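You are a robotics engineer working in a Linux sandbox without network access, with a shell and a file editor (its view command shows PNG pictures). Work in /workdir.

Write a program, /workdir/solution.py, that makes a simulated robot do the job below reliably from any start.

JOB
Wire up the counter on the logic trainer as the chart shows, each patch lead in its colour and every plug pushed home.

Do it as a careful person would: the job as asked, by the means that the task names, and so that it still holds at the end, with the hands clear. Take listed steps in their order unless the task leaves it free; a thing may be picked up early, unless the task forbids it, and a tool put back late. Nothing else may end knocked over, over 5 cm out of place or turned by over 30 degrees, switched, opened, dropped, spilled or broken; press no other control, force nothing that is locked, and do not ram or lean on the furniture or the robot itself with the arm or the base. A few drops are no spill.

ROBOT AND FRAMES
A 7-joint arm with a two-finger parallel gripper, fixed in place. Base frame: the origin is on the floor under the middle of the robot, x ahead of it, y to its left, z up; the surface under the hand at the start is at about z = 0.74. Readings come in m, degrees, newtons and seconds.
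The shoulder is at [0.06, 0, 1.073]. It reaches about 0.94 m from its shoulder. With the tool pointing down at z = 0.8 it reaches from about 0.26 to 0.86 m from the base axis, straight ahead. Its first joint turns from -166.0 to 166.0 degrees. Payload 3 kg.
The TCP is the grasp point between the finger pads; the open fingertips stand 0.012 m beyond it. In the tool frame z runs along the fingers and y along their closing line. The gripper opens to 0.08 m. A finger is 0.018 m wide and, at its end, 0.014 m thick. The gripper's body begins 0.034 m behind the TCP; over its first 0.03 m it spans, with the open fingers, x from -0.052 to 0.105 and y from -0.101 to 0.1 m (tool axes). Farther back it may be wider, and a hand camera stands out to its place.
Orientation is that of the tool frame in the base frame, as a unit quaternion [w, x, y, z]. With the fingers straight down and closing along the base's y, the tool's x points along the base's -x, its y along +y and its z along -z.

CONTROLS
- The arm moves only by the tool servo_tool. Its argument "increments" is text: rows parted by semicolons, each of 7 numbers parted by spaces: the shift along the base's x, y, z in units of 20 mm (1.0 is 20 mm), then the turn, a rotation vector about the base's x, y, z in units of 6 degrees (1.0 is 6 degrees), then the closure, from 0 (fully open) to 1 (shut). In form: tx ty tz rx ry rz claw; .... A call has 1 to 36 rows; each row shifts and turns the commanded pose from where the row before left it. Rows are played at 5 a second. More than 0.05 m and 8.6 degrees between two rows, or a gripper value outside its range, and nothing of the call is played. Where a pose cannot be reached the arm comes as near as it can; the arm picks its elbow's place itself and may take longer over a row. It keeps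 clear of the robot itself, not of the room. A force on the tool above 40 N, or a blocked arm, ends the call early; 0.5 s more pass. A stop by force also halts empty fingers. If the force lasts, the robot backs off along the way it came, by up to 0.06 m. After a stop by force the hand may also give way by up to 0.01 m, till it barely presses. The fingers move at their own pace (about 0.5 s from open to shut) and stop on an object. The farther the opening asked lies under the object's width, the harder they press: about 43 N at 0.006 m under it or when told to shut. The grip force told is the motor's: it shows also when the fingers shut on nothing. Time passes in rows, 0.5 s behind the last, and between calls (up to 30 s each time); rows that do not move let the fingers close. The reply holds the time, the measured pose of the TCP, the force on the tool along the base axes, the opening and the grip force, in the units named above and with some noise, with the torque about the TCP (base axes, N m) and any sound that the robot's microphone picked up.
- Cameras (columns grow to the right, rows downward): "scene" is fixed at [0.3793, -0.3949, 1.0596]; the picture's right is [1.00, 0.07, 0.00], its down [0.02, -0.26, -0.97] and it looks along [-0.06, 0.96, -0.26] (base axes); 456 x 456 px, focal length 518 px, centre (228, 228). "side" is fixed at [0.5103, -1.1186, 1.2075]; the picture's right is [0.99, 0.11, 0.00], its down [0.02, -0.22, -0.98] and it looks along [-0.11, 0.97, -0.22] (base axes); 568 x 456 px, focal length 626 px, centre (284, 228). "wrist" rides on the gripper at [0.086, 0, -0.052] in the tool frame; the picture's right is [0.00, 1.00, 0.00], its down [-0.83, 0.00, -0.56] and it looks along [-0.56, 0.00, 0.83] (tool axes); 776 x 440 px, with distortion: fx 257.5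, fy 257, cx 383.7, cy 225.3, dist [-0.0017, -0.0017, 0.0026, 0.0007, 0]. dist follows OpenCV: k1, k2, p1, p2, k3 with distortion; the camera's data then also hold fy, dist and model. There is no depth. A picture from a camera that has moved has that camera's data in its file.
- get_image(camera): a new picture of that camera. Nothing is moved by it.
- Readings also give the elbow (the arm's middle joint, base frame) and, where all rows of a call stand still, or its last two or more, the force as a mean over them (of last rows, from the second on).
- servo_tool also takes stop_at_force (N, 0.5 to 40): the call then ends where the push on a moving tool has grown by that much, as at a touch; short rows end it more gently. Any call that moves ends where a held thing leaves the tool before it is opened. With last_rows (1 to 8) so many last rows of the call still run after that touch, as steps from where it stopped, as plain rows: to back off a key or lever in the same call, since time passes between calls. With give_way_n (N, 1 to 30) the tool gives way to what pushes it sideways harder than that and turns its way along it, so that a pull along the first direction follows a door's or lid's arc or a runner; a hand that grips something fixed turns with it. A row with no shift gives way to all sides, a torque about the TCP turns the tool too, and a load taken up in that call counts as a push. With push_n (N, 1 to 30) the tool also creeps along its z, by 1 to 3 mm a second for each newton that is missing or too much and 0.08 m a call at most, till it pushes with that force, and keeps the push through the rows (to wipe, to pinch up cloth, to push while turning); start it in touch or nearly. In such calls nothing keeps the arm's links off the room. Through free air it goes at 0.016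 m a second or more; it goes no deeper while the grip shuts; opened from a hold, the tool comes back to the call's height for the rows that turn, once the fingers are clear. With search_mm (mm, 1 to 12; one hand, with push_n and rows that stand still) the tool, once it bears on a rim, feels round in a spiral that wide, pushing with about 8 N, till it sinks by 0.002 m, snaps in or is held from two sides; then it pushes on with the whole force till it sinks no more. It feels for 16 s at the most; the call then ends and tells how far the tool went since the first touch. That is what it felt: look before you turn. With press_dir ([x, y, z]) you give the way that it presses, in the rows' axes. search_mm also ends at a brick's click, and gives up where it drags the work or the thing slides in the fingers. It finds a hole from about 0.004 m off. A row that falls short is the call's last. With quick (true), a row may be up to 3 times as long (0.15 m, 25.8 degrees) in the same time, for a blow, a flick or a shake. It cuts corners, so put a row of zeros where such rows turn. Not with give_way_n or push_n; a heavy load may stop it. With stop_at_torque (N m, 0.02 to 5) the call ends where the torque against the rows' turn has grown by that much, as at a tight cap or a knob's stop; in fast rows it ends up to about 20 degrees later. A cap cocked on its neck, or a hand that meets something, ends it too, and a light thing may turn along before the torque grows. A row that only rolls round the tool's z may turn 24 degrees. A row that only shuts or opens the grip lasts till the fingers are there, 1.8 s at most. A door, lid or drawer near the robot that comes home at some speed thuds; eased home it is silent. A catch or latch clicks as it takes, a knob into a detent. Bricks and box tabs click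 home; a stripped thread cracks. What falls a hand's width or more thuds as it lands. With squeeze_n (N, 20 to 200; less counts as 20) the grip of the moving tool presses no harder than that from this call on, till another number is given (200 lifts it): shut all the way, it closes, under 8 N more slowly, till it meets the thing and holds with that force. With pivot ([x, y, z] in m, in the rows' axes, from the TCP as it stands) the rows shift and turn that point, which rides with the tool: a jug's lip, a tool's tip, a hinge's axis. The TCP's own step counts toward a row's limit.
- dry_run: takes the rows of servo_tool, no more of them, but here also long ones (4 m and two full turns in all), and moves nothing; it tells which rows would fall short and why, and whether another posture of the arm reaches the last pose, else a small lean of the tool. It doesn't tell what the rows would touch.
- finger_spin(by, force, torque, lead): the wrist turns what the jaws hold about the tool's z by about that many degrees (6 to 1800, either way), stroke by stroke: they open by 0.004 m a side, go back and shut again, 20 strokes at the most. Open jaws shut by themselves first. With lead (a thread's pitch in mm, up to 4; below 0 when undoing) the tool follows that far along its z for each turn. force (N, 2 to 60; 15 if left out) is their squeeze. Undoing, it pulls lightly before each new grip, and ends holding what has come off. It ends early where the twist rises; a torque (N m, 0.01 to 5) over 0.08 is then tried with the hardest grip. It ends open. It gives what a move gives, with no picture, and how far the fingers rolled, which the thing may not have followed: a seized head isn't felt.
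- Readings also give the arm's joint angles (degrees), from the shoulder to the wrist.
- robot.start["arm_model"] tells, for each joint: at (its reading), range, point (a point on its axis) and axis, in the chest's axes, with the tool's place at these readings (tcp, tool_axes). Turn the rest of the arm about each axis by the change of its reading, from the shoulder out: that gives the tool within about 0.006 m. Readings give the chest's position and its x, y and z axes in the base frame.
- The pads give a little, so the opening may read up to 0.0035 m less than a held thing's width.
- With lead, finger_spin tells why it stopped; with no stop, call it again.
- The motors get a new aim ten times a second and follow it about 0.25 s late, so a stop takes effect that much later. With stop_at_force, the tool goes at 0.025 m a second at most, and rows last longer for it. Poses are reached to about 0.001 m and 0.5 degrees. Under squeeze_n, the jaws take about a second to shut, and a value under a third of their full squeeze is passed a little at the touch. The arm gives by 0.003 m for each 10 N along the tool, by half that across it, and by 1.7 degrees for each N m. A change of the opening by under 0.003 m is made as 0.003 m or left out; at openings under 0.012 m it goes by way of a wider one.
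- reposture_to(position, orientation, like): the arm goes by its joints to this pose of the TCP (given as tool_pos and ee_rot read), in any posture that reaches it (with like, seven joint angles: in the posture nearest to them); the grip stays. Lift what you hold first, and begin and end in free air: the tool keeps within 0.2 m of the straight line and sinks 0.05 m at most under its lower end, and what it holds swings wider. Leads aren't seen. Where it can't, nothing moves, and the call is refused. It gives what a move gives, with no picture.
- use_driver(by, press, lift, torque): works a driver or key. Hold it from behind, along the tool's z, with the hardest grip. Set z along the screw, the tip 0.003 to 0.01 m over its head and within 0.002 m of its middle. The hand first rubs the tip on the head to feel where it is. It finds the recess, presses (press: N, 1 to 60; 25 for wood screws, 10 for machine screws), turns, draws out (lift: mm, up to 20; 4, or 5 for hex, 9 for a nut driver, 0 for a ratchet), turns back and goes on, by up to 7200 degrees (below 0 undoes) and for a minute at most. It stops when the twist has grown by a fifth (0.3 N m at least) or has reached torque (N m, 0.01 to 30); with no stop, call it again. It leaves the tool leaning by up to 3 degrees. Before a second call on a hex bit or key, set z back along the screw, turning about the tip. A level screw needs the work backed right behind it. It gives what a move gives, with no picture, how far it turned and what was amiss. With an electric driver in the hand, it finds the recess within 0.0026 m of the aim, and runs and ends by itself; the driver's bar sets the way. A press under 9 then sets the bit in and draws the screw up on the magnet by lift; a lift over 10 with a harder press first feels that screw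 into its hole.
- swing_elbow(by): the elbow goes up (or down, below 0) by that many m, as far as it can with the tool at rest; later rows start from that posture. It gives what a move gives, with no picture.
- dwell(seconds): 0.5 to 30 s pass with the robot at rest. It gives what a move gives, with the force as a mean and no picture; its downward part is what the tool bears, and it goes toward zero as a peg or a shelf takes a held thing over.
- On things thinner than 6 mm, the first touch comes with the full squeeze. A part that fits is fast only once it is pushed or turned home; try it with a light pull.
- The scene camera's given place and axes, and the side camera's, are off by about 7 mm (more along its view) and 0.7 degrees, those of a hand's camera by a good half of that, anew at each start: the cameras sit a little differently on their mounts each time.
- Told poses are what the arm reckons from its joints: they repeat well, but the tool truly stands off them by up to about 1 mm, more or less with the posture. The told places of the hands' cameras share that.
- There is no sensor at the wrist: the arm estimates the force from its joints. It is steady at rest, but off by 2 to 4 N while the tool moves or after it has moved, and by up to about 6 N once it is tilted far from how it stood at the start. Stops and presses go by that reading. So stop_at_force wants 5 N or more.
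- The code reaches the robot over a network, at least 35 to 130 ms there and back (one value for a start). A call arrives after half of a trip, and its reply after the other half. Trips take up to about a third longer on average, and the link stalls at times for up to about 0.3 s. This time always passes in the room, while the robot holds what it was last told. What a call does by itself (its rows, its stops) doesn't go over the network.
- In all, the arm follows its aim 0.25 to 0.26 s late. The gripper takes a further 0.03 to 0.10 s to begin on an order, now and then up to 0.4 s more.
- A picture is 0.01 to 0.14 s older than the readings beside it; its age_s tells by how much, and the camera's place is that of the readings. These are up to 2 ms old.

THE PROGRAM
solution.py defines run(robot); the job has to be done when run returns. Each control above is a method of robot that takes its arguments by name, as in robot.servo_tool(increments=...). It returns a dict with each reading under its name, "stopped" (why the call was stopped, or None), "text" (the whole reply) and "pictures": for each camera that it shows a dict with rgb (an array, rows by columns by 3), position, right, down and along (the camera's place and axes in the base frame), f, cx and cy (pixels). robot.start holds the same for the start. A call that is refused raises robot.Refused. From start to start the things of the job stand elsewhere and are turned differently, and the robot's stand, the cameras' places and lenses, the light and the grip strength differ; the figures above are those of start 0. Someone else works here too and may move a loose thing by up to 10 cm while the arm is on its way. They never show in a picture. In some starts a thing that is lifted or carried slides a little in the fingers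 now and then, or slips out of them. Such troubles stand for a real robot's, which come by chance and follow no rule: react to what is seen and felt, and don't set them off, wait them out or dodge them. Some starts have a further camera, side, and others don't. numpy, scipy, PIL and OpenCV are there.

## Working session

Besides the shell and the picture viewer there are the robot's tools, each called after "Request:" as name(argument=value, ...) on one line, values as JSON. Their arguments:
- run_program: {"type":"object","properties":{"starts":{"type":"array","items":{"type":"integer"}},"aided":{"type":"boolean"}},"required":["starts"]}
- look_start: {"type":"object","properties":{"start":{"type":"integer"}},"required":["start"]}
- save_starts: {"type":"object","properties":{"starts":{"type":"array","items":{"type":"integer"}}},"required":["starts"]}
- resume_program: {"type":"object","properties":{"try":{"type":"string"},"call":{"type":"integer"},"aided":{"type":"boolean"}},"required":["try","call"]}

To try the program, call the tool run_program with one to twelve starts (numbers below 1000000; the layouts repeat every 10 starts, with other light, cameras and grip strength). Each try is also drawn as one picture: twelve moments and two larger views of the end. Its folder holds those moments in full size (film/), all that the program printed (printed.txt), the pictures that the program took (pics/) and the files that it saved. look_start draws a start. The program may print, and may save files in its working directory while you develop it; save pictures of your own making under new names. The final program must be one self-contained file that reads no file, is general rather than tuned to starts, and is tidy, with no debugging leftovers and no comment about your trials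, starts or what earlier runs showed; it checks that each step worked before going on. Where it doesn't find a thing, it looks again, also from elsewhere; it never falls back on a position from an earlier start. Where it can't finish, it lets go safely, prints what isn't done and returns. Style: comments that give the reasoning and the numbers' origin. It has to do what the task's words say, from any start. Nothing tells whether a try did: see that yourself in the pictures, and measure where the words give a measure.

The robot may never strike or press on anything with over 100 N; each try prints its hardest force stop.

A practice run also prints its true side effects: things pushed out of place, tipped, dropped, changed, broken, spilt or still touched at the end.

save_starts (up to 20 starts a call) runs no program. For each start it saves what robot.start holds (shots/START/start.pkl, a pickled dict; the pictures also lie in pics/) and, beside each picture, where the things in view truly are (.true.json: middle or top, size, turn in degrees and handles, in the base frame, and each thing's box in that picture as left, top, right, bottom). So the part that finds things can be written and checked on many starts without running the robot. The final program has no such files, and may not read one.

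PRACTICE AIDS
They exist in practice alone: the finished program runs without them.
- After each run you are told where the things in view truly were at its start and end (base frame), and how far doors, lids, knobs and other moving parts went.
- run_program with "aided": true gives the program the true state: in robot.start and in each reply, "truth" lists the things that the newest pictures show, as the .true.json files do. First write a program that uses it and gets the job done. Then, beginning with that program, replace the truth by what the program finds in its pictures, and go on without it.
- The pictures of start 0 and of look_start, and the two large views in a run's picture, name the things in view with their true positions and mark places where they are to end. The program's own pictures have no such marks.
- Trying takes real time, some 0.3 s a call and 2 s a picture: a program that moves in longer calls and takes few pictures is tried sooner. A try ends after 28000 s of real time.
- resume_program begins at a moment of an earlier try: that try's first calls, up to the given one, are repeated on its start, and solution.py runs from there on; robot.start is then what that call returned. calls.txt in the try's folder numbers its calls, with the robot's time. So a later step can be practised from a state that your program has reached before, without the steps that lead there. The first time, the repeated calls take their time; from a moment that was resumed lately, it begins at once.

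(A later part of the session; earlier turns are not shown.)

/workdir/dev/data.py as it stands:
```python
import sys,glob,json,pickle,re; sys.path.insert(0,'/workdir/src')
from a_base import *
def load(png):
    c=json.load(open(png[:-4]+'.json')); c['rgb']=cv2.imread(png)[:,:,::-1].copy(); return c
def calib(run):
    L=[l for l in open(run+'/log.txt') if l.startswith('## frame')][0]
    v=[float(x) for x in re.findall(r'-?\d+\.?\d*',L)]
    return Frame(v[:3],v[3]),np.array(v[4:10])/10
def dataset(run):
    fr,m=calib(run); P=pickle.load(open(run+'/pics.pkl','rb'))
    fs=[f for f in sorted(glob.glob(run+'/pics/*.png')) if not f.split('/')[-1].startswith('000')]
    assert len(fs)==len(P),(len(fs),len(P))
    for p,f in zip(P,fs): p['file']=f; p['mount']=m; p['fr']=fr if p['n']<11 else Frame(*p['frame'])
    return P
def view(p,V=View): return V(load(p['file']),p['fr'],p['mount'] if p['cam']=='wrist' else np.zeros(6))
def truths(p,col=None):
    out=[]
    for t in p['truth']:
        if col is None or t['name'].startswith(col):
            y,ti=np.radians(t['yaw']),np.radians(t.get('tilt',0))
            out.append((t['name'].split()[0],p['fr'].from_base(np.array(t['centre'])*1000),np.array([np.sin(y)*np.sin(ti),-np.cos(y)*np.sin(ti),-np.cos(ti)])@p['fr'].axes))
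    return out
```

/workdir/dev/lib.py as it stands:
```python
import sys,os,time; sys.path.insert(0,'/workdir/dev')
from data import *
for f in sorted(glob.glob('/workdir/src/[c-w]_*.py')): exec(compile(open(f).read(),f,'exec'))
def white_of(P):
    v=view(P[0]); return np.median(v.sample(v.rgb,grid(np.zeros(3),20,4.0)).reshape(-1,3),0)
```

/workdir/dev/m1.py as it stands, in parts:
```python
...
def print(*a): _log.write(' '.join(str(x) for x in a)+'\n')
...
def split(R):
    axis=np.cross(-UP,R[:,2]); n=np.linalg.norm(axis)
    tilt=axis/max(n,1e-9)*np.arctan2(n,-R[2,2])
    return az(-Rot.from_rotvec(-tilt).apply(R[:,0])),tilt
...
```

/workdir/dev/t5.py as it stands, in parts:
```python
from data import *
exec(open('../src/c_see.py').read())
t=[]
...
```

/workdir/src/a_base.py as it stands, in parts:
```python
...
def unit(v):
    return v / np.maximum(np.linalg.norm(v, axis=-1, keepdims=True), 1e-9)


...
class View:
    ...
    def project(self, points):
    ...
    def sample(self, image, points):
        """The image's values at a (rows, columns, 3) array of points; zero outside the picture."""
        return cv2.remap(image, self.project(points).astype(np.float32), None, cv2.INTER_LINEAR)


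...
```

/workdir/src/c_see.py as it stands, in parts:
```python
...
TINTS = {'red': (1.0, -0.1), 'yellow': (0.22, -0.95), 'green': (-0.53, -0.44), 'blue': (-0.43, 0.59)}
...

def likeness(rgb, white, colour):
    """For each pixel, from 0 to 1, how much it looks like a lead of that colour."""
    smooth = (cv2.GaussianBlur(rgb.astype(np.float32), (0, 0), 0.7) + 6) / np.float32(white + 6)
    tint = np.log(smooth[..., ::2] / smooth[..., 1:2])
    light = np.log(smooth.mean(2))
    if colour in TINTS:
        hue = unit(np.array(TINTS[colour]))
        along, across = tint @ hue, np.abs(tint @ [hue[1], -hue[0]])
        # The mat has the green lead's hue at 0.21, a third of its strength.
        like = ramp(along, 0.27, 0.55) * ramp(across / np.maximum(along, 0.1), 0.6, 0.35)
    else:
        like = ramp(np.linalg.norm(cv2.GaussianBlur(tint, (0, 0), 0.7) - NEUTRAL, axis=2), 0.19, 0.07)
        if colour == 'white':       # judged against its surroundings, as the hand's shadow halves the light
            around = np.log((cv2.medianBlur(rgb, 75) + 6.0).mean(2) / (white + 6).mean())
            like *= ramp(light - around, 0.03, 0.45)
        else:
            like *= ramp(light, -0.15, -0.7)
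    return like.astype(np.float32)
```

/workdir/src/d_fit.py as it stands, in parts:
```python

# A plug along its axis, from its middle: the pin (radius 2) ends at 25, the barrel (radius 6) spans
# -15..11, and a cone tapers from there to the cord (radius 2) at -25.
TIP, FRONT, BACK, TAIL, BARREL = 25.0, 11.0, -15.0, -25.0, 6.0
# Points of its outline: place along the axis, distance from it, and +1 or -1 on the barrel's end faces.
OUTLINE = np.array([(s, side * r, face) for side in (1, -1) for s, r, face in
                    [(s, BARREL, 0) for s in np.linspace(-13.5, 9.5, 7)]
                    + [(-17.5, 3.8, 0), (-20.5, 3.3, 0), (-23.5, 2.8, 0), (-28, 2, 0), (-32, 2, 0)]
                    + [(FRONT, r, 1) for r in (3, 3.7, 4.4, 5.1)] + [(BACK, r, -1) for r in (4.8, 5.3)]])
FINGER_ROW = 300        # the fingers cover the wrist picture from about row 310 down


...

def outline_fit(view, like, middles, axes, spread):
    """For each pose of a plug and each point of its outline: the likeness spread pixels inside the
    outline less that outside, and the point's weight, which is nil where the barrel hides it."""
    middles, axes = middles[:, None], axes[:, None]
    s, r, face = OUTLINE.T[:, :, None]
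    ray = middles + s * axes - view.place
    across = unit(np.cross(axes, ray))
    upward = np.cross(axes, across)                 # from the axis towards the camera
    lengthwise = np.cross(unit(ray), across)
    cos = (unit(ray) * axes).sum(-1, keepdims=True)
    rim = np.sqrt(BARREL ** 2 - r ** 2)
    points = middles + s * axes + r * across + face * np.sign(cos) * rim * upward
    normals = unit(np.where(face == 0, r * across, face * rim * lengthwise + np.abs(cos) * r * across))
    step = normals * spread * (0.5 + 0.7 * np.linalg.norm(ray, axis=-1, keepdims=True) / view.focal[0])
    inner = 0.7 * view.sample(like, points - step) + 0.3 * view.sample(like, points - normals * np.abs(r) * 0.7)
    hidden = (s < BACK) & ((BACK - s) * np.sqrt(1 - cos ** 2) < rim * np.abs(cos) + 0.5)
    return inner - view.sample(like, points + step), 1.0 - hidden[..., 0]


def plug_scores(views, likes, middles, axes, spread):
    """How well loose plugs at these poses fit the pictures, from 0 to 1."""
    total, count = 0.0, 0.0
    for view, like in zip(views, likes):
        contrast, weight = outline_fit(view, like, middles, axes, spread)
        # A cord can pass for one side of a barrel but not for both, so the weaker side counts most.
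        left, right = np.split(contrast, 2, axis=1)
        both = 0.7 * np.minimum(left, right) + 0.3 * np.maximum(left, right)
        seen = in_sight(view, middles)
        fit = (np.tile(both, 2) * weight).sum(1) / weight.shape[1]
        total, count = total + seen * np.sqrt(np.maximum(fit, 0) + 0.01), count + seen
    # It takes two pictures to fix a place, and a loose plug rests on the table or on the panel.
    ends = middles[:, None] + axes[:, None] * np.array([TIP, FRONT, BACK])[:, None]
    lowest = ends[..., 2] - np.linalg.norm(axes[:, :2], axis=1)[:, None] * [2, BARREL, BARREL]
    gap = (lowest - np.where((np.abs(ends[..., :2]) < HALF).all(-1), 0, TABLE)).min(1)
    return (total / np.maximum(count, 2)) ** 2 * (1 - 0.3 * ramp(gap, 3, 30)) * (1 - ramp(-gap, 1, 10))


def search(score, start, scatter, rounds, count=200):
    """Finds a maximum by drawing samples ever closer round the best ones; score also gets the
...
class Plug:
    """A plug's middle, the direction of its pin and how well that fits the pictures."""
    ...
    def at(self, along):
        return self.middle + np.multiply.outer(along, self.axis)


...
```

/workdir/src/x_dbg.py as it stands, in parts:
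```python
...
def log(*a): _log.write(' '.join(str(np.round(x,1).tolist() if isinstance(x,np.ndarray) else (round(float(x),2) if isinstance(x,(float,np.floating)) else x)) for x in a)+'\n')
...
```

```bash
cd /workdir; python3 - <<'E'
s=open('src/c_see.py').read()
a=s.index("def likeness")
s=s[:a]+'''def shades(rgb, white):
    """For each pixel its two log colour ratios and its log brightness, against the panel's white."""
    smooth = (cv2.GaussianBlur(rgb.astype(np.float32), (0, 0), 0.7) + 6) / np.float32(white + 6)
    return np.log(np.dstack([smooth[..., ::2] / smooth[..., 1:2], smooth.mean(2)]))


def likeness(rgb, white, colour):
    """For each pixel, from 0 to 1, how much it looks like a lead of that colour."""
    shade = shades(rgb, white)
    tint, light = shade[..., :2], shade[..., 2]
'''+s[s.index("    if colour in TINTS"):]
open('src/c_see.py','w').write(s)
s=open('src/d_fit.py').read()
a=s.index("# Points of its"); b=s.index("FINGER_ROW")
s=s[:a]+'''# Points of its outline: place along the axis, distance from it, and +1 or -1 on the barrel's end faces.
BODY = np.array([(s, side * r, face) for side in (1, -1) for s, r, face in
                 [(s, BARREL, 0) for s in np.linspace(-13.5, 9.5, 7)]
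                 + [(-17.5, 3.8, 0), (-20.5, 3.3, 0), (-23.5, 2.8, 0), (-28, 2, 0), (-32, 2, 0)]
                 + [(FRONT, r, 1) for r in (3, 3.7, 4.4, 5.1)] + [(BACK, r, -1) for r in (4.8, 5.3)]])
PIN = np.array([(s, r, 0) for s in (19, 21, 23) for r in (-2, 2)] + [(TIP, r, 2) for r in (-0.5, 0, 0.5)])
'''+s[b:]
a=s.index("def outline_fit"); b=s.index("def plug_scores")
s=s[:a]+'''def outline(view, marks, middles, axes, spread):
    """For each pose of a plug: places a little inside and outside of these marks on its outline as
    the camera sees it, and whether the barrel leaves them in sight."""
    middles, axes = middles[:, None], axes[:, None]
    s, r, face = marks.T[:, :, None]
    ray = middles + s * axes - view.place
    across = unit(np.cross(axes, ray))
    upward = np.cross(axes, across)                 # from the axis towards the camera
    lengthwise = np.cross(unit(ray), across)
    cos = (unit(ray) * axes).sum(-1, keepdims=True)
    sin = np.sqrt(1 - cos ** 2)
    rim = np.sqrt(BARREL ** 2 - r ** 2)
    points = middles + s * axes + r * across + (np.abs(face) == 1) * face * np.sign(cos) * rim * upward
    points += (face == 2) * 2 * (lengthwise - axes)     # the tip is half a ball
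    normals = unit(np.where(face == 0, r * across, face * rim * lengthwise + np.abs(cos) * r * across))
    step = normals * spread * (0.5 + 0.7 * np.linalg.norm(ray, axis=-1, keepdims=True) / view.focal[0])
    clear = (s >= BACK) | ((BACK - s) * sin > rim * np.abs(cos) + 0.5)
    return points - step, points + step, points - 0.7 * np.abs(r) * normals, clear[..., 0]


'''+s[b:]
s=s.replace('''        contrast, weight = outline_fit(view, like, middles, axes, spread)
''','''        inside, outside, core, weight = outline(view, BODY, middles, axes, spread)
        contrast = 0.7 * view.sample(like, inside) + 0.3 * view.sample(like, core) - view.sample(like, outside)
''')
s+='''

def held_plug(x):
    """Middles and axes in the tool's frame for rows of: the place of the barrel's rear (2 mm from its
    end), the pin's swing from the fingers' direction towards the camera, and its sideways swing."""
    swing, skew = np.radians(x[:, 3]), np.radians(x[:, 4])
    axes = np.column_stack([np.sin(swing) * np.cos(skew), np.sin(skew), np.cos(swing) * np.cos(skew)])
    return x[:, :3] + 13 * axes, axes


def fit_held(view, shade, like, place, axes, misfit):
    """Finds the plug between the fingers; misfit tells how unlikely a pose is from what else is known."""
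    features = np.dstack([shade * np.float32([1.5, 1.5, 1]), like])

    def score(x, spread):
        middles, directions = held_plug(x)
        middles, directions = place + middles @ axes.T, directions @ axes.T
        total = 0.0
        for marks, weights in ((BODY[BODY[:, 0] > -25], None), (PIN, None)):
            inside, outside, _, clear = outline(view, marks, middles, directions, spread * 0.7)
            change = view.sample(features, inside) - view.sample(features, outside)
            edge = np.tanh(np.linalg.norm(change[..., :3], axis=2) / 0.35)
            if marks is not PIN:
                edge = 0.6 * edge + 0.4 * change[..., 3]
            total = total + (edge * clear * np.where(marks[:, 2] > 0, 2, 1)).sum(1) / 56
        return total - misfit(x)
    return score
'''
open('src/d_fit.py','w').write(s)
E
cat > dev/t9.py <<'E'
from lib import *
R=[]
for r in ['0','2','9','15']:
  P=dataset('../runs/010_start'+r); W=white_of(P)
  for p in P:
    if p['tag'] and p['tag'][1] in sys.argv[1].split(',') and p['width']>9:
        col=p['tag'][0]; T=truths(p,col)
        if not T: continue
        _,c,d=min(T,key=lambda t:np.linalg.norm(t[1]-p['place'])); cl=p['axes'].T@(c-p['place']); dl=p['axes'].T@d
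        b=np.degrees(np.arctan2(dl[0],dl[2])); 
        if np.linalg.norm(cl)>30 or b>110: continue
        dl=np.array([np.sin(np.radians(b)),0,np.cos(np.radians(b))]); G=cl-13*dl; tip=cl+25*dl
        v=view(p); sh=shades(v.rgb,W); l=likeness(v.rgb,W,col)
        sg=float(sys.argv[2]); G0=np.array([-1,0,6.5])
        mis=lambda x:0.01*((((x[:,:3]-G0)/[sg,1,sg])**2).sum(1)+(x[:,4]/3)**2)
        sc=fit_held(v,sh,l,p['place'],p['axes'],mis)
        t=time.time()
        x,f=max((search(sc,[*G0,b0,0],[2,.7,2,10,1.5],14) for b0 in (0,25,50,70,90)),key=lambda a:a[1])
        m,a=held_plug(x[None]); te=(m+25*a)[0]
        print(r,p['file'][-13:-10],'%-7s'%col,p['tag'][1],'f%.2f'%f,'G',np.round(G,1),'b%.0f'%b,'| dG',np.round(x[:3]-G,1),'db%.1f'%(x[3]-b),'dtip',np.round(te-tip,1),'%.1fs'%(time.time()-t))
E
cd dev; python3 t9.py upright 4;  python3 t9.py picked 4
```

```text
0 036 green   upright f0.67 G [-0.9 -0.1  7.4] b2 | dG [-3.2  0.5  4. ] db-1.4 dtip [-4.2  0.2  4.1] 0.3s
0 083 green   upright f0.74 G [2.1 0.4 0.8] b4 | dG [-3.5  0.3  4.8] db-9.4 dtip [-9.8  0.   4.7] 0.3s
0 131 yellow  upright f0.74 G [-1.8  0.1  7.8] b1 | dG [4.5 0.  1.3] db-20.7 dtip [-8.9  0.1 -1. ] 0.3s
0 173 yellow  upright f0.74 G [2.  0.3 1.7] b9 | dG [-2.1 -0.4  5.2] db-18.2 dtip [-14.1  -0.4   5.2] 0.3s
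0 215 red     upright f0.77 G [-2.1 -0.2  8. ] b0 | dG [-2.8 -0.1  3. ] db0.6 dtip [-2.4 -0.3  3. ] 0.3s
0 277 white   upright f0.48 G [-1.5  0.1  7.9] b1 | dG [-7.9 -0.3 -2.5] db144.1 dtip [ 12.8   0.7 -71.8] 0.3s
2 036 green   upright f0.72 G [-2.6 -0.4  8.1] b4 | dG [-2.3  0.4  2.6] db-0.9 dtip [-2.9  0.1  2.6] 0.3s
2 088 green   upright f0.80 G [ 0.1 -0.4  2.9] b5 | dG [-3.2  0.5  4. ] db-7.3 dtip [-8.   0.7  4.1] 0.3s
2 136 yellow  upright f0.77 G [-1.  -0.1  8.3] b-0 | dG [-2.6  0.5  2.1] db-1.9 dtip [-3.9  0.5  2.1] 0.3s
2 178 yellow  upright f0.69 G [-2.6  0.4  6. ] b73 | dG [ 5.9 -0.5  1.9] db-59.6 dtip [-21.5  -1.7  27.8] 0.3s
2 219 red     upright f0.75 G [-1.8  0.1  8.3] b1 | dG [-0.5 -0.7  1.1] db-3.4 dtip [-2.8 -0.8  1. ] 0.3s
2 278 black   upright f0.58 G [-3.8 -0.1  8.3] b5 | dG [ 0.7 -0.3 -0.5] db-7.0 dtip [-3.9 -0.3 -0.4] 0.3s
2 329 white   upright f0.50 G [-1.4 -0.   7.8] b6 | dG [-2.6  0.5 -6. ] db151.0 dtip [  8.5   0.9 -78.7] 0.4s
9 037 green   upright f0.71 G [-2.   0.4  7.1] b4 | dG [-1.9 -0.1  3. ] db-2.7 dtip [-3.7 -0.2  3.1] 0.3s
9 082 green   upright f0.73 G [2.1 0.6 0.4] b3 | dG [-3.9 -0.4  4.9] db-5.1 dtip [-7.3 -0.5  4.9] 0.3s
9 130 yellow  upright f0.76 G [-0.4 -0.6  6.5] b0 | dG [-2.5  0.1  3. ] db-2.5 dtip [-4.2 -0.1  2.9] 0.3s
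9 177 red     upright f0.83 G [-2.   0.1  8.3] b1 | dG [-0.9 -0.   2.6] db-3.0 dtip [-2.9  0.1  2.5] 0.3s
9 222 red     upright f0.79 G [1.1 0.5 0.9] b5 | dG [-3.3 -0.8  5.6] db-10.6 dtip [-10.3  -1.8   5.5] 0.3s
9 272 white   upright f0.47 G [ 0.1 -0.3  6.2] b2 | dG [-4.3 -0.  -1.6] db140.3 dtip [ 17.5  -1.9 -69.6] 0.3s
15 037 green   upright f0.70 G [-0.5 -0.4  7.3] b2 | dG [-2.9  0.9  2.6] db-0.9 dtip [-3.5  1.3  2.7] 0.3s
15 082 green   upright f0.72 G [ 0.8 -0.8  1.9] b0 | dG [-4.7  1.1  3.4] db0.8 dtip [-4.1  0.9  3.4] 0.3s
15 130 yellow  upright f0.72 G [-1.9 -0.   6.8] b3 | dG [-3.  -0.2  2.7] db-4.2 dtip [-5.8  0.7  2.7] 0.3s
15 173 yellow  upright f0.80 G [0.6 0.2 0.5] b2 | dG [-8.3 -0.5  3.7] db5.4 dtip [-4.7 -0.4  3.4] 0.3s
15 231 black   upright f0.58 G [-1.2  0.7  8.6] b2 | dG [-1.7 -1.1  3. ] db-2.9 dtip [-3.6 -1.   3. ] 0.3s
15 271 black   upright f0.69 G [5.1 0.2 2. ] b5 | dG [-4.8 -0.2  6.3] db-5.6 dtip [-8.5 -1.7  6.4] 0.3s
15 311 white   upright f0.48 G [-0.6  0.4  8.1] b105 | dG [-0.1  0.9 -1.5] db-109.2 dtip [-39.6   2.8  46.3] 0.3s
0 028 green   picked f0.79 G [-0.4 -0.5  6.7] b90 | dG [1.6 0.7 0.5] db3.5 dtip [ 1.6  0.6 -1.9] 0.3s
0 074 green   picked f0.83 G [1.4 0.3 2.8] b72 | dG [-2.7 -0.8  3.5] db2.0 dtip [-2.3  0.   2.2] 0.3s
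0 123 yellow  picked f0.79 G [-1.5  1.2  7.4] b90 | dG [ 0.7 -1.2  0.5] db4.3 dtip [ 0.6 -1.  -2.4] 0.3s
0 165 yellow  picked f0.89 G [ 2.4 -0.5  3.3] b56 | dG [-1.3  0.2  2.3] db-3.3 dtip [-2.6 -0.1  4.1] 0.3s
0 207 red     picked f0.75 G [-0.2  0.4  7.5] b90 | dG [-2.4 -0.7  1.9] db3.7 dtip [-2.5 -0.8 -0.6] 0.3s
0 270 white   picked f0.44 G [-1.8  0.6  7.5] b90 | dG [ 0.4 -1.2  0.3] db4.2 dtip [ 0.2 -1.2 -2.4] 0.3s
2 028 green   picked f0.79 G [-1.8  0.4  8.4] b90 | dG [-2.3 -0.6  1.2] db-1.9 dtip [-2.3 -0.8  2.5] 0.3s
2 079 green   picked f0.87 G [-0.4 -0.3  4.4] b55 | dG [-3.5 -0.   3.1] db-4.4 dtip [-5.3  0.9  5.4] 0.3s
2 128 yellow  picked f0.80 G [-1.1  0.4  8. ] b90 | dG [ 1.  -0.3 -0.2] db5.1 dtip [ 0.9  0.1 -3.6] 0.3s
2 170 yellow  picked f0.74 G [-1.7 -0.3  6. ] b73 | dG [3.9 0.3 4.2] db29.4 dtip [  4.5   0.6 -15. ] 0.3s
2 212 red     picked f0.79 G [-1.4 -0.2  8.3] b90 | dG [ 0.7 -0.2  0.4] db5.3 dtip [ 0.6 -0.  -3.1] 0.3s
2 270 black   picked f0.60 G [ 0.1 -0.2  8.1] b90 | dG [-3.1 -0.3 -1. ] db-3.4 dtip [-3.2  0.4  1.3] 0.3s
2 322 white   picked f0.48 G [-0.7  0.5  8.9] b90 | dG [-1.9 -0.9 -0.8] db-2.0 dtip [-1.9 -1.   0.5] 0.3s
9 028 green   picked f0.80 G [-0.9  0.1  7.7] b90 | dG [-1.   0.1  1. ] db0.7 dtip [-1.  -0.2  0.5] 0.3s
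9 073 green   picked f0.85 G [ 0.8 -0.2  2.8] b72 | dG [-1.7 -0.3  3.8] db6.1 dtip [-0.6 -0.8 -0.1] 0.3s
9 122 yellow  picked f0.82 G [-0.6 -0.7  6.7] b90 | dG [-0.9  0.1  1.7] db0.6 dtip [-0.9 -0.4  1.3] 0.3s
9 169 red     picked f0.77 G [-0.9 -0.3  7.5] b90 | dG [-2.4 -0.3  2.9] db0.7 dtip [-2.4 -0.6  2.5] 0.3s
9 214 red     picked f0.92 G [1.5 0.2 2.7] b56 | dG [-2.8 -0.8  3.2] db-0.4 dtip [-3.  -0.4  3.5] 0.3s
9 264 white   picked f0.39 G [-0.4 -0.   7.1] b90 | dG [ 0.3 -0.1 -1.7] db-0.7 dtip [ 0.3 -0.9 -1.3] 0.3s
9 309 white   picked f0.56 G [-0.9 -0.4 10. ] b91 | dG [ 3.6  0.6 -1.2] db-2.6 dtip [ 3.6 -0.2  0.5] 0.3s
15 028 green   picked f0.79 G [-0.2  0.4  7.6] b90 | dG [ 1.1 -0.4 -0.3] db4.2 dtip [ 1.  -0.4 -3. ] 0.2s
15 073 green   picked f0.84 G [-1.   0.3  3.3] b56 | dG [-3.6 -0.9  3.4] db-3.3 dtip [-4.9 -1.3  5.2] 0.3s
15 122 yellow  picked f0.78 G [-1.2  0.9  7.8] b90 | dG [-0.2 -1.4 -0.2] db4.7 dtip [-0.3 -1.6 -3.3] 0.3s
15 165 yellow  picked f0.89 G [-2.2  0.7  2.2] b56 | dG [-2.4 -1.3  2.2] db-2.6 dtip [-3.3 -1.4  3.6] 0.3s
15 223 black   picked f0.65 G [-0.4  0.8 10.8] b90 | dG [-1.5 -1.5 -2.7] db-4.6 dtip [-1.6 -1.6  0.4] 0.3s
15 263 black   picked f0.62 G [1.4 0.4 9. ] b81 | dG [-3.2 -0.8  1.2] db-3.6 dtip [-3.8 -3.7  3.6] 0.3s
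15 303 white   picked f0.44 G [-1.3 -0.1  7.3] b91 | dG [ 0.9 -0.7 -2.2] db0.6 dtip [ 0.9 -1.2 -2.6] 0.3s
```

```bash
cd /workdir; python3 - <<'E'
s=open('src/d_fit.py').read()
a=s.index("def held_plug")
s=s[:a]+'''def swing_of(plug):
    """How far a held plug's pin is swung from the fingers' direction towards the camera."""
    return np.degrees(np.arctan2(plug.axis[0], plug.axis[2]))


def fit_held(view, shade, like, place, axes, anchor, along, slide, swings):
    """The plug between the fingers, in the tool's frame. One picture does not tell its distance, so
    the plug's point at along is taken to lie on a line: through anchor, in the direction slide."""
    shift, aside, swing = (v.ravel() for v in np.meshgrid(np.arange(-9, 9.1, 0.5), [-1.4, -0.7, 0, 0.7, 1.4], swings))
    directions = np.column_stack([np.sin(np.radians(swing)), 0 * swing, np.cos(np.radians(swing))])
    middles = anchor + np.outer(shift, slide) + np.outer(aside, [0, 1, 0]) - along * directions
    features = np.dstack([shade * np.float32([2, 2, 1]), like])
    scores = -0.05 * (shift / 9) ** 2
    # The hand shades the plug and the pin is bare metal, so any change of shade counts as an edge.
    for marks, by_colour in ((BODY[BODY[:, 0] > TAIL], 0.4), (PIN, 0.0)):
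        inside, outside, _, clear = outline(view, marks, place + middles @ axes.T, directions @ axes.T, 0.9)
        change = view.sample(features, inside) - view.sample(features, outside)
        edge = (1 - by_colour) * np.tanh(np.linalg.norm(change[..., :3], axis=2) / 0.35) + by_colour * change[..., 3]
        scores = scores + (edge * clear * np.where(marks[:, 2] > 0, 2, 1)).sum(1) / 52
    best = scores.argmax()
    return Plug(middles[best], directions[best], scores[best])
'''
open('src/d_fit.py','w').write(s)
E
cat > dev/t9.py <<'E'
from lib import *
R=[]
for r in ['0','2','9','15']:
  P=dataset('../runs/010_start'+r); W=white_of(P)
  for p in P:
    if p['tag'] and p['tag'][1] in sys.argv[1].split(',') and p['width']>9:
        col=p['tag'][0]; T=truths(p,col)
        if not T: continue
        _,c,d=min(T,key=lambda t:np.linalg.norm(t[1]-p['place'])); cl=p['axes'].T@(c-p['place']); dl=p['axes'].T@d
        b=np.degrees(np.arctan2(dl[0],dl[2])); 
        if np.linalg.norm(cl)>30 or b>110: continue
        dl=np.array([np.sin(np.radians(b)),0,np.cos(np.radians(b))]); G=cl-13*dl; tip=cl+25*dl
        v=view(p); sh=shades(v.rgb,W); l=likeness(v.rgb,W,col)
        t=time.time()
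        g=fit_held(v,sh,l,p['place'],p['axes'],np.array([-1,0,7]),-13,[.56,0,.83],np.arange(-20,112,2))
        s=''
        if b<20:
            h=fit_held(v,sh,l,p['place'],p['axes'],np.array([tip[0],0,44]),25,[0,0,1],np.arange(-20,21,1))
            s='| f%.2f db%.1f dtip%s'%(h.fit,swing_of(h)-b,np.round(h.at(25)-tip,1))
        print(r,p['file'][-13:-10],'%-7s'%col,p['tag'][1],'G',np.round(G,1),'b%.0f'%b,'| f%.2f'%g.fit,'db%.1f'%(swing_of(g)-b),'dtip',np.round(g.at(25)-tip,1),s,'%.1fs'%(time.time()-t))
E
cd dev; python3 t9.py upright;  python3 t9.py picked
```

```text
0 036 green   upright G [-0.9 -0.1  7.4] b2 | f0.73 db-12.1 dtip [-6.1  0.8  1.9] | f0.72 db0.9 dtip[0.  0.8 0.1] 0.4s
0 083 green   upright G [2.1 0.4 0.8] b4 | f0.81 db-11.5 dtip [-11.3   0.3   5.1] | f0.72 db16.5 dtip[0.  0.3 3.3] 0.4s
0 131 yellow  upright G [-1.8  0.1  7.8] b1 | f0.81 db-12.6 dtip [-6.3 -0.1  0. ] | f0.76 db-1.6 dtip[ 0.  -0.1 -2.3] 0.4s
0 173 yellow  upright G [2.  0.3 1.7] b9 | f0.81 db-17.0 dtip [-14.2  -0.3   5.3] | f0.64 db10.0 dtip[ 0.  -0.3 -0.3] 0.4s
0 215 red     upright G [-2.1 -0.2  8. ] b0 | f0.80 db-8.2 dtip [-3.2  0.2  0.3] | f0.82 db8.8 dtip[ 0.  -0.5  2. ] 0.4s
0 277 white   upright G [-1.5  0.1  7.9] b1 | f0.47 db-1.3 dtip [-0.6 -0.1 -1.3] | f0.47 db6.7 dtip[-0.  -0.1 -0.9] 0.4s
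2 036 green   upright G [-2.6 -0.4  8.1] b4 | f0.77 db-3.9 dtip [-0.7  0.4 -0.6] | f0.78 db0.1 dtip[ 0.   0.4 -0. ] 0.4s
2 088 green   upright G [ 0.1 -0.4  2.9] b5 | f0.86 db-9.1 dtip [-7.6  0.4  3.3] | f0.84 db6.9 dtip[0.  0.4 0.2] 0.4s
2 136 yellow  upright G [-1.  -0.1  8.3] b-0 | f0.82 db-3.9 dtip [-2.   0.8 -0.6] | f0.79 db2.1 dtip[ 0.   0.8 -1.3] 0.3s
2 178 yellow  upright G [-2.6  0.4  6. ] b73 | f0.74 db-55.2 dtip [-22.   -1.1  27.8]  0.2s
2 219 red     upright G [-1.8  0.1  8.3] b1 | f0.83 db-9.2 dtip [-4.4 -0.8 -0.4] | f0.82 db-0.2 dtip[ 0.  -0.8 -1.3] 0.3s
2 278 black   upright G [-3.8 -0.1  8.3] b5 | f0.62 db-9.0 dtip [-3.5 -0.6 -1.6] | f0.59 db-8.0 dtip[-0.   0.1 -4.6] 0.4s
2 329 white   upright G [-1.4 -0.   7.8] b6 | f0.47 db4.2 dtip [ 2.   0.7 -2.8] | f0.47 db5.2 dtip[0.  0.7 0.4] 0.4s
9 037 green   upright G [-2.   0.4  7.1] b4 | f0.75 db-3.8 dtip [-1.5 -0.4 -0. ] | f0.75 db0.2 dtip[ 0.  -0.4 -0.5] 0.4s
9 082 green   upright G [2.1 0.6 0.4] b3 | f0.80 db-4.8 dtip [-7.4 -0.6  5. ] | f0.71 db13.2 dtip[ 0.  -0.6  2.6] 0.4s
9 130 yellow  upright G [-0.4 -0.6  6.5] b0 | f0.82 db-6.2 dtip [-4.1 -0.1  1.1] | f0.81 db-0.2 dtip[ 0.  -0.1 -1.5] 0.5s
9 177 red     upright G [-2.   0.1  8.3] b1 | f0.88 db-4.8 dtip [-1.4 -0.1 -0.1] | f0.86 db-4.8 dtip[-0.  -0.1 -1.3] 0.4s
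9 222 red     upright G [1.1 0.5 0.9] b5 | f0.85 db-10.6 dtip [-9.7 -1.2  5.2] | f0.68 db-4.6 dtip[ 0.  -1.2 -3.7] 0.4s
9 272 white   upright G [ 0.1 -0.3  6.2] b2 | f0.49 db-0.1 dtip [-1.4 -0.4  0.4] | f0.49 db-2.1 dtip[ 0.  -0.4 -2.2] 0.4s
15 037 green   upright G [-0.5 -0.4  7.3] b2 | f0.78 db-1.9 dtip [-1.5  1.1  0.1] | f0.75 db0.1 dtip[ 0.   1.1 -0.8] 0.4s
15 082 green   upright G [ 0.8 -0.8  1.9] b0 | f0.77 db-0.2 dtip [-3.6  0.8  2.6] | f0.75 db16.8 dtip[0.  1.5 4.1] 0.4s
15 130 yellow  upright G [-1.9 -0.   6.8] b3 | f0.77 db-12.6 dtip [-6.9  0.   0.5] | f0.76 db6.4 dtip[ 0.   0.  -0.8] 0.4s
15 173 yellow  upright G [0.6 0.2 0.5] b2 | f0.83 db1.9 dtip [-3.7 -0.2  1.4] | f0.78 db4.9 dtip[ 0.  -0.2 -1.5] 0.5s
15 231 black   upright G [-1.2  0.7  8.6] b2 | f0.63 db-1.9 dtip [-0.6 -0.7 -0.8] | f0.66 db15.1 dtip[-0.  -1.4  4.4] 0.4s
15 271 black   upright G [5.1 0.2 2. ] b5 | f0.71 db-3.5 dtip [-7.5 -0.9  6.4] | f0.68 db4.5 dtip[ 0.  -0.9  0.2] 0.4s
15 311 white   upright G [-0.6  0.4  8.1] b105 | f0.51 db-1.0 dtip [0.7 0.3 0.8]  0.3s
0 028 green   picked G [-0.4 -0.5  6.7] b90 | f0.85 db2.2 dtip [0.3 0.5 0.1]  0.3s
0 074 green   picked G [1.4 0.3 2.8] b72 | f0.88 db0.0 dtip [-3.  -0.3  3.4]  0.3s
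0 123 yellow  picked G [-1.5  1.2  7.4] b90 | f0.84 db5.9 dtip [ 0.9 -1.2 -3.5]  0.2s
0 165 yellow  picked G [ 2.4 -0.5  3.3] b56 | f0.92 db-2.3 dtip [-4.  -0.2  5.3]  0.2s
0 207 red     picked G [-0.2  0.4  7.5] b90 | f0.78 db5.9 dtip [-0.5 -0.4 -3.6]  0.2s
0 270 white   picked G [-1.8  0.6  7.5] b90 | f0.51 db3.7 dtip [ 1.  -1.3 -2.5]  0.3s
2 028 green   picked G [-1.8  0.4  8.4] b90 | f0.86 db4.0 dtip [ 1.2 -0.4 -3.2]  0.2s
2 079 green   picked G [-0.4 -0.3  4.4] b55 | f0.91 db-8.7 dtip [-5.4  0.3  5.4]  0.2s
2 128 yellow  picked G [-1.1  0.4  8. ] b90 | f0.84 db5.9 dtip [ 0.8  0.3 -3.7]  0.2s
2 170 yellow  picked G [-1.7 -0.3  6. ] b73 | f0.80 db28.6 dtip [  3.7   0.3 -14.5]  0.2s
2 212 red     picked G [-1.4 -0.2  8.3] b90 | f0.84 db5.8 dtip [ 1.   0.2 -3.9]  0.2s
2 270 black   picked G [ 0.1 -0.2  8.1] b90 | f0.64 db-4.3 dtip [-2.   0.2  0.5]  0.2s
2 322 white   picked G [-0.7  0.5  8.9] b90 | f0.51 db6.0 dtip [ 0.6 -0.5 -4.2]  0.2s
9 028 green   picked G [-0.9  0.1  7.7] b90 | f0.85 db4.3 dtip [ 0.7 -0.1 -2.3]  0.2s
9 073 green   picked G [ 0.8 -0.2  2.8] b72 | f0.92 db6.4 dtip [-0.7 -0.5  0.1]  0.2s
9 122 yellow  picked G [-0.6 -0.7  6.7] b90 | f0.86 db0.3 dtip [-0.1  0.   0.5]  0.4s
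9 169 red     picked G [-0.9 -0.3  7.5] b90 | f0.83 db-1.6 dtip [-0.4 -0.4  0.2]  0.2s
9 214 red     picked G [1.5 0.2 2.7] b56 | f0.97 db0.3 dtip [-2.9 -0.9  3.3]  0.2s
9 264 white   picked G [-0.4 -0.   7.1] b90 | f0.44 db-2.1 dtip [-1.1 -0.7  0.5]  0.2s
9 309 white   picked G [-0.9 -0.4 10. ] b91 | f0.59 db0.7 dtip [2.6 0.4 0.6]  0.3s
15 028 green   picked G [-0.2  0.4  7.6] b90 | f0.85 db3.8 dtip [-0.  -0.4 -1.9]  0.3s
15 073 green   picked G [-1.   0.3  3.3] b56 | f0.89 db-8.1 dtip [-4.9 -1.   5.4]  0.2s
15 122 yellow  picked G [-1.2  0.9  7.8] b90 | f0.84 db6.2 dtip [ 0.3 -1.6 -4.5]  0.3s
15 165 yellow  picked G [-2.2  0.7  2.2] b56 | f0.95 db-5.8 dtip [-3.7 -1.4  4.2]  0.2s
15 223 black   picked G [-0.4  0.8 10.8] b90 | f0.71 db-12.1 dtip [-2.  -1.5  3.3]  0.2s
15 263 black   picked G [1.4 0.4 9. ] b81 | f0.56 db-89.0 dtip [-42.2   1.   34.3]  0.2s
15 303 white   picked G [-1.3 -0.1  7.3] b91 | f0.51 db1.3 dtip [ 0.  -1.3 -1.6]  0.2s
```

```bash
cd /workdir; cat > dev/t10.py <<'E'
from lib import *
tiles=[]
for r,n in [('0','036'),('0','131'),('2','219'),('15','231'),('0','123'),('2','178'),('15','263')]:
    P=dataset('../runs/010_start'+r); W=white_of(P); p=[p for p in P if p['file'][-13:-10]==n][0]
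    col=p['tag'][0]; T=truths(p,col)
    _,c,d=min(T,key=lambda t:np.linalg.norm(t[1]-p['place'])); cl=p['axes'].T@(c-p['place']); dl=p['axes'].T@d
    b=np.arctan2(dl[0],dl[2]); d=p['axes']@[np.sin(b),0,np.cos(b)]
    v=view(p); Z=5; x0,y0=362,225
    im=cv2.resize((255*(v.rgb[y0:y0+165,x0:x0+45,::-1]/255)**0.7).astype(np.uint8),None,fx=Z,fy=Z,interpolation=cv2.INTER_CUBIC)
    for m in (BODY,PIN):
        a,_,_,cl=outline(v,m,c[None],d[None],0)
        for q in v.project(a)[0][cl[0]]: cv2.circle(im,(int((q[0]-x0+.5)*Z),int((q[1]-y0+.5)*Z)),2,(255,0,255),-1)
    tiles.append(im)
cv2.imwrite('../view/m1.png',np.hstack(tiles))
E
cd dev; python3 t10.py
```

```text
(no output)
```

View /workdir/view/m1.png

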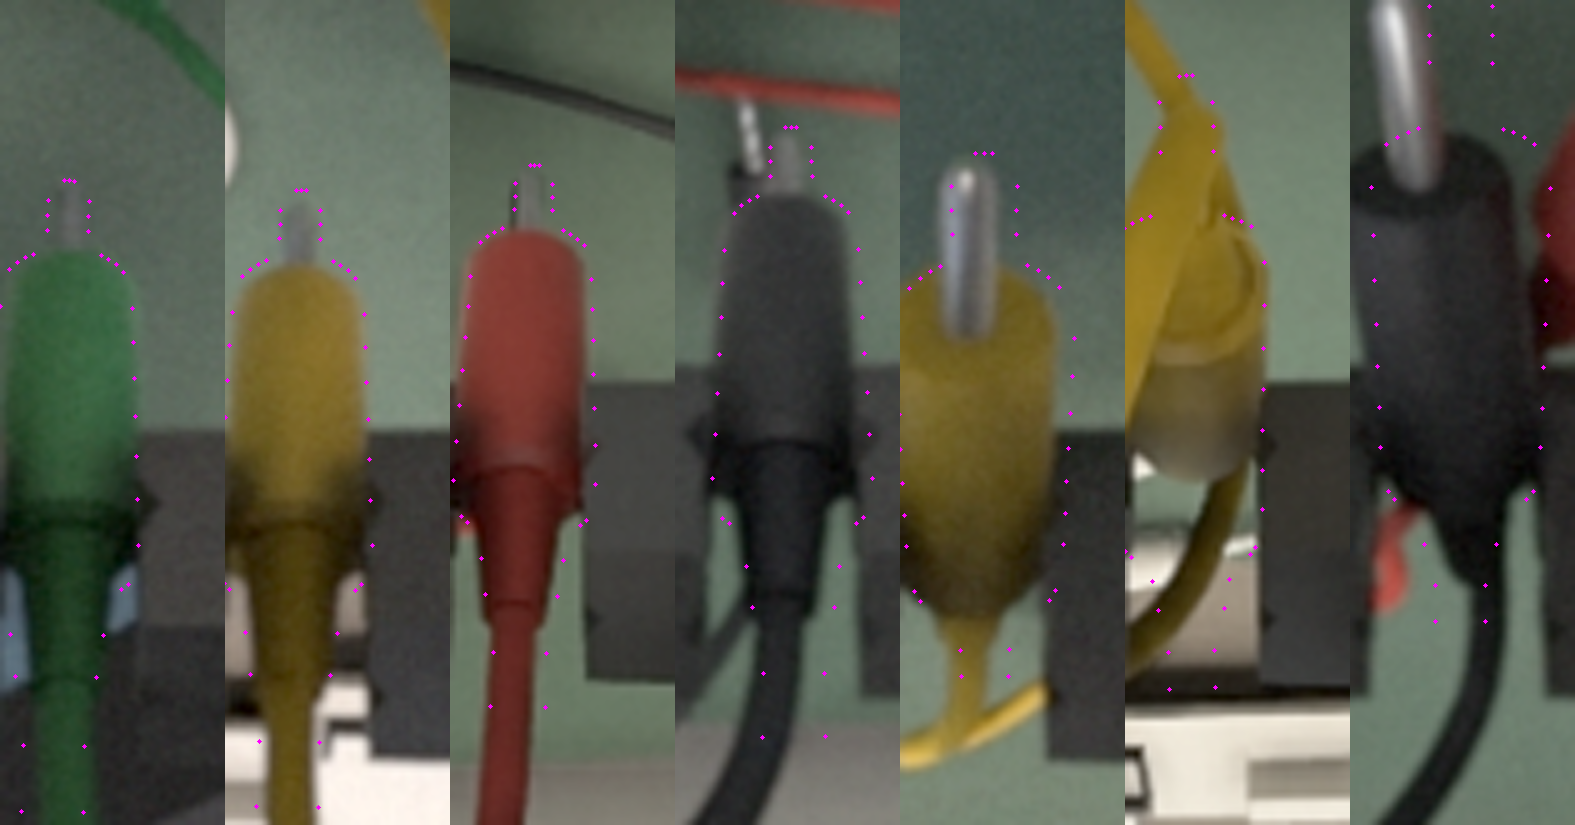

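```bash
cd /workdir; cat > dev/t11.py <<'E'
from lib import *
D=[]
for r in ['0','2','9','15']:
  P=dataset('../runs/010_start'+r); W=white_of(P)
  for p in P:
    if p['tag'] and p['tag'][1] in ('upright','picked') and p['width']>9 and p['tag'][0] not in('white',):
        col=p['tag'][0]; T=truths(p,col)
        if not T: continue
        _,c,d=min(T,key=lambda t:np.linalg.norm(t[1]-p['place'])); cl=p['axes'].T@(c-p['place']); dl=p['axes'].T@d
        b=np.degrees(np.arctan2(dl[0],dl[2]))
        if np.linalg.norm(cl)>30 or not (b<10 or 88<b<92): continue
        v=view(p); D.append((v,shades(v.rgb,W)*np.float32([2,2,1]),p,cl,b))
for sel in (lambda b:b<10,lambda b:b>10):
  print('---')
  def prof(marks,ts):
    out=np.zeros(len(ts))
    for v,f,p,cl,b in D:
        if not sel(b): continue
        d=p['axes']@[np.sin(np.radians(b)),0,np.cos(np.radians(b))]
        # align y by symmetric barrel edges
        ys=np.arange(-2,2,.1); m=p['place']+(cl*[1,0,1]+np.outer(ys,[0,1,0]))@p['axes'].T
        i,o,_,_=outline(v,np.array([(s,r,0) for s in (2,5,8) for r in(-5.8,5.8)]),m,np.tile(d,(len(ys),1)),.7)
        c=m[np.linalg.norm(v.sample(f,i)-v.sample(f,o),axis=2).sum(1).argmax()]
        for k,t in enumerate(ts):
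            i,o,_,_=outline(v,np.array(marks(t),float),c[None],d[None],.6)
            out[k]+=np.tanh(np.linalg.norm(v.sample(f,i)-v.sample(f,o),axis=2)/.6).mean()
    return round(ts[out.argmax()],1),round(out.max(),1)
  print('barrel r',prof(lambda t:[(s,k*t,0) for s in (2,5,8) for k in(1,-1)],np.arange(5,5.99,.1)))
  print('pin r',prof(lambda t:[(s,k*t,0) for s in (19,21) for k in(1,-1)],np.arange(1,3,.1)))
  print('front',prof(lambda t:[(t,r,1) for r in(3,-3,4,-4)],np.arange(8,14,.2)))
  print('tip',prof(lambda t:[(t,r,2) for r in(0,)],np.arange(21,28,.2)))
  print('back',prof(lambda t:[(t,r,-1) for r in(4.6,-4.6)],np.arange(-18,-10,.2)))
  for s in (-18,-21,-24,-28): print('relief',s,prof(lambda t:[(s,k*t,0) for k in(1,-1)],np.arange(1,5,.1)))
E
cd dev; python3 t11.py
```

```text
---
barrel r (np.float64(5.4), np.float64(16.4))
pin r (np.float64(1.3), np.float64(7.8))
front (np.float64(9.2), np.float64(15.1))
tip (np.float64(24.2), np.float64(5.6))
back (np.float64(-13.0), np.float64(17.3))
relief -18 (np.float64(3.2), np.float64(20.2))
relief -21 (np.float64(2.8), np.float64(20.1))
relief -24 (np.float64(2.2), np.float64(18.9))
relief -28 (np.float64(1.7), np.float64(18.5))
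---
barrel r (np.float64(5.9), np.float64(11.5))
pin r (np.float64(1.9), np.float64(8.3))
front (np.float64(9.6), np.float64(9.9))
tip (np.float64(23.6), np.float64(7.8))
back (np.float64(-13.6), np.float64(11.1))
relief -18 (np.float64(4.7), np.float64(8.9))
relief -21 (np.float64(3.4), np.float64(10.5))
relief -24 (np.float64(2.7), np.float64(11.4))
relief -28 (np.float64(1.8), np.float64(11.6))
```

```bash
cd /workdir; python3 - <<'E'
s=open('src/d_fit.py').read()
a=s.index("# A plug along"); b=s.index("FINGER_ROW")
s=s[:a]+'''# A plug along its axis, from its middle, measured in close pictures: the pin (radius 1.8) ends at
# 24.5, the barrel spans -14..10, and a cone tapers from there to the cord (radius 1.7) at -24.
TIP, FRONT, BACK, TAIL, BARREL = 24.5, 10.0, -14.0, -24.0, 5.8
# Marks on its outline: place along the axis, distance from it, and the face that bounds it there
# (0 the side, 1 and -1 the barrel's ends, 2 the tip).
BODY = np.array([(s, side * r, face) for side in (1, -1) for s, r, face in
                 [(s, BARREL, 0) for s in np.linspace(-12.5, 8.5, 7)]
                 + [(-17, 3.7, 0), (-20, 3.1, 0), (-23, 2.6, 0), (-27, 1.7, 0), (-31, 1.7, 0)]
                 + [(FRONT, r, 1) for r in (2.8, 3.5, 4.2, 4.9)] + [(BACK, r, -1) for r in (4.6, 5.1)]])
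PIN = np.array([(s, r, 0) for s in (18.5, 20.5, 22.5) for r in (-1.7, 1.7)] + [(TIP, r, 2) for r in (-0.5, 0, 0.5)])
'''+s[b:]
open('src/d_fit.py','w').write(s)
E
cd dev; python3 t9.py upright;  python3 t9.py picked | cut -c1-100
```

```text
0 036 green   upright G [-0.9 -0.1  7.4] b2 | f0.78 db-2.1 dtip [-0.7  0.8  0.9] | f0.80 db1.9 dtip[0.  0.8 1.6] 0.5s
0 083 green   upright G [2.1 0.4 0.8] b4 | f0.82 db-1.5 dtip [-5.6  0.3  4.2] | f0.78 db10.5 dtip[0.  0.3 2.8] 0.4s
0 131 yellow  upright G [-1.8  0.1  7.8] b1 | f0.85 db-4.6 dtip [-1.9 -0.1 -0.5] | f0.83 db-4.6 dtip[-0.  -0.1 -1.8] 0.5s
0 173 yellow  upright G [2.  0.3 1.7] b9 | f0.77 db-15.0 dtip [-12.9  -0.3   5.5] | f0.66 db11.0 dtip[ 0.  -0.3  1.7] 0.4s
0 215 red     upright G [-2.1 -0.2  8. ] b0 | f0.88 db-0.2 dtip [ 1.5  0.2 -0.2] | f0.91 db3.8 dtip[0.  0.2 2. ] 0.5s
0 277 white   upright G [-1.5  0.1  7.9] b1 | f0.44 db2.7 dtip [ 1.8 -0.1 -1.8] | f0.44 db-3.3 dtip[ 0.  -0.1 -1.4] 0.4s
2 036 green   upright G [-2.6 -0.4  8.1] b4 | f0.84 db-1.9 dtip [ 0.6  0.4 -0.6] | f0.86 db2.1 dtip[0.  0.4 1.5] 0.4s
2 088 green   upright G [ 0.1 -0.4  2.9] b5 | f0.92 db-1.1 dtip [-3.2  0.4  2. ] | f0.89 db7.9 dtip[0.  0.4 2.2] 0.4s
2 136 yellow  upright G [-1.  -0.1  8.3] b-0 | f0.86 db-1.9 dtip [-0.7  0.8 -0.5] | f0.86 db-2.9 dtip[-0.   0.8 -1.3] 0.4s
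2 178 yellow  upright G [-2.6  0.4  6. ] b73 | f0.71 db12.8 dtip [ 5.1 -0.4 -4.4]  0.2s
2 219 red     upright G [-1.8  0.1  8.3] b1 | f0.86 db-3.2 dtip [-0.8 -0.8 -0.5] | f0.86 db-1.2 dtip[ 0.  -0.8 -0.3] 0.4s
2 278 black   upright G [-3.8 -0.1  8.3] b5 | f0.69 db-11.0 dtip [-3.9 -0.6 -0.5] | f0.65 db-9.0 dtip[-0.   0.1 -4.1] 0.4s
2 329 white   upright G [-1.4 -0.   7.8] b6 | f0.48 db0.2 dtip [ 0.8  0.7 -0.4] | f0.47 db0.2 dtip[0.  0.7 0.4] 0.4s
9 037 green   upright G [-2.   0.4  7.1] b4 | f0.82 db-3.8 dtip [-0.9 -0.4  0.8] | f0.82 db-1.8 dtip[ 0.  -0.4 -0. ] 0.4s
9 082 green   upright G [2.1 0.6 0.4] b3 | f0.78 db-2.8 dtip [-6.1 -0.6  5. ] | f0.77 db3.2 dtip[ 0.  -0.6  1.1] 0.4s
9 130 yellow  upright G [-0.4 -0.6  6.5] b0 | f0.86 db-2.2 dtip [-1.7 -0.1  0.9] | f0.86 db-3.2 dtip[-0.  -0.1 -1. ] 0.4s
9 177 red     upright G [-2.   0.1  8.3] b1 | f0.93 db-2.8 dtip [-0.  -0.1 -0.1] | f0.93 db-2.8 dtip[ 0.  -0.1 -0.3] 0.4s
9 222 red     upright G [1.1 0.5 0.9] b5 | f0.86 db-8.6 dtip [-8.7 -1.2  4.9] | f0.74 db-8.6 dtip[ 0.  -1.2 -3.7] 0.4s
9 272 white   upright G [ 0.1 -0.3  6.2] b2 | f0.49 db-0.1 dtip [-1.1 -0.4  0.8] | f0.50 db-1.1 dtip[ 0.  -0.4 -0.7] 0.4s
15 037 green   upright G [-0.5 -0.4  7.3] b2 | f0.82 db-3.9 dtip [-1.9  1.1  1.4] | f0.82 db3.1 dtip[-0.   1.1  0.7] 0.4s
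15 082 green   upright G [ 0.8 -0.8  1.9] b0 | f0.80 db3.8 dtip [-1.2  0.8  2.1] | f0.80 db2.8 dtip[0.  0.8 0.6] 0.4s
15 130 yellow  upright G [-1.9 -0.   6.8] b3 | f0.82 db-2.6 dtip [-1.4  0.  -0.6] | f0.83 db2.4 dtip[ 0.   0.  -0.3] 0.4s
15 173 yellow  upright G [0.6 0.2 0.5] b2 | f0.89 db1.9 dtip [-3.5 -0.2  1.9] | f0.86 db0.9 dtip[ 0.  -0.2 -1.5] 0.4s
15 231 black   upright G [-1.2  0.7  8.6] b2 | f0.68 db4.1 dtip [ 3.4 -1.4 -1. ] | f0.71 db7.1 dtip[-0.  -1.4  3.4] 0.4s
15 271 black   upright G [5.1 0.2 2. ] b5 | f0.74 db2.5 dtip [-4.1 -0.9  5.2] | f0.71 db0.5 dtip[ 0.  -0.9  0.2] 0.4s
15 311 white   upright G [-0.6  0.4  8.1] b105 | f0.50 db3.0 dtip [1.3 0.3 0.3]  0.2s
0 028 green   picked G [-0.4 -0.5  6.7] b90 | f0.83 db-1.8 dtip [-0.   0.5  2.3]  0.3s
0 074 green   picked G [1.4 0.3 2.8] b72 | f0.87 db2.0 dtip [-2.  -0.3  2.9]  0.3s
0 123 yellow  picked G [-1.5  1.2  7.4] b90 | f0.85 db1.9 dtip [ 0.8 -1.2 -1.3]  0.2s
0 165 yellow  picked G [ 2.4 -0.5  3.3] b56 | f0.90 db1.7 dtip [-2.   0.5  4. ]  0.2s
0 207 red     picked G [-0.2  0.4  7.5] b90 | f0.82 db3.9 dtip [-0.4 -0.4 -2.2]  0.2s
0 270 white   picked G [-1.8  0.6  7.5] b90 | f0.51 db3.7 dtip [ 1.2 -1.3 -2.1]  0.2s
2 028 green   picked G [-1.8  0.4  8.4] b90 | f0.86 db0.0 dtip [ 1.  -0.4 -1. ]  0.2s
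2 079 green   picked G [-0.4 -0.3  4.4] b55 | f0.91 db-10.7 dtip [-5.8  0.3  7.2]  0.2s
2 128 yellow  picked G [-1.1  0.4  8. ] b90 | f0.84 db-0.1 dtip [ 0.4 -0.4 -0.5]  0.3s
2 170 yellow  picked G [-1.7 -0.3  6. ] b73 | f0.80 db32.6 dtip [  4.4   0.3 -15. ]  0.2s
2 212 red     picked G [-1.4 -0.2  8.3] b90 | f0.87 db-0.2 dtip [ 0.6  0.2 -0.8]  0.3s
2 270 black   picked G [ 0.1 -0.2  8.1] b90 | f0.69 db-0.3 dtip [-1.1  0.2 -0.9]  0.2s
2 322 white   picked G [-0.7  0.5  8.9] b90 | f0.54 db-0.0 dtip [ 0.3 -1.2 -1. ]  0.3s
9 028 green   picked G [-0.9  0.1  7.7] b90 | f0.83 db2.3 dtip [ 0.7 -0.1 -1. ]  0.2s
9 073 green   picked G [ 0.8 -0.2  2.8] b72 | f0.88 db0.4 dtip [-1.8 -0.5  4. ]  0.2s
9 122 yellow  picked G [-0.6 -0.7  6.7] b90 | f0.86 db0.3 dtip [0.1 0.  0.9]  0.3s
9 169 red     picked G [-0.9 -0.3  7.5] b90 | f0.88 db2.4 dtip [ 0.7 -0.4 -0.8]  0.3s
9 214 red     picked G [1.5 0.2 2.7] b56 | f0.93 db8.3 dtip [-0.  -0.9 -0.9]  0.3s
9 264 white   picked G [-0.4 -0.   7.1] b90 | f0.42 db-0.1 dtip [-0.3 -0.7  0.4]  0.2s
9 309 white   picked G [-0.9 -0.4 10. ] b91 | f0.57 db-7.3 dtip [2.2 0.4 5.5]  0.2s
15 028 green   picked G [-0.2  0.4  7.6] b90 | f0.82 db-0.2 dtip [ 0.1 -0.4  0.8]  0.2s
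15 073 green   picked G [-1.   0.3  3.3] b56 | f0.94 db3.9 dtip [ 0.  -1.  -0.6]  0.3s
15 122 yellow  picked G [-1.2  0.9  7.8] b90 | f0.84 db4.2 dtip [ 0.4 -1.6 -3.2]  0.3s
15 165 yellow  picked G [-2.2  0.7  2.2] b56 | f0.97 db2.2 dtip [-0.3 -1.4  0.3]  0.3s
15 223 black   picked G [-0.4  0.8 10.8] b90 | f0.74 db-0.1 dtip [ 0.5 -1.5 -2.1]  0.2s
15 263 black   picked G [1.4 0.4 9. ] b81 | f0.54 db-91.0 dtip [-42.6   1.   35.3]  0.2s
15 303 white   picked G [-1.3 -0.1  7.3] b91 | f0.52 db5.3 dtip [ 1.  -1.3 -2.6]  0.3s
```

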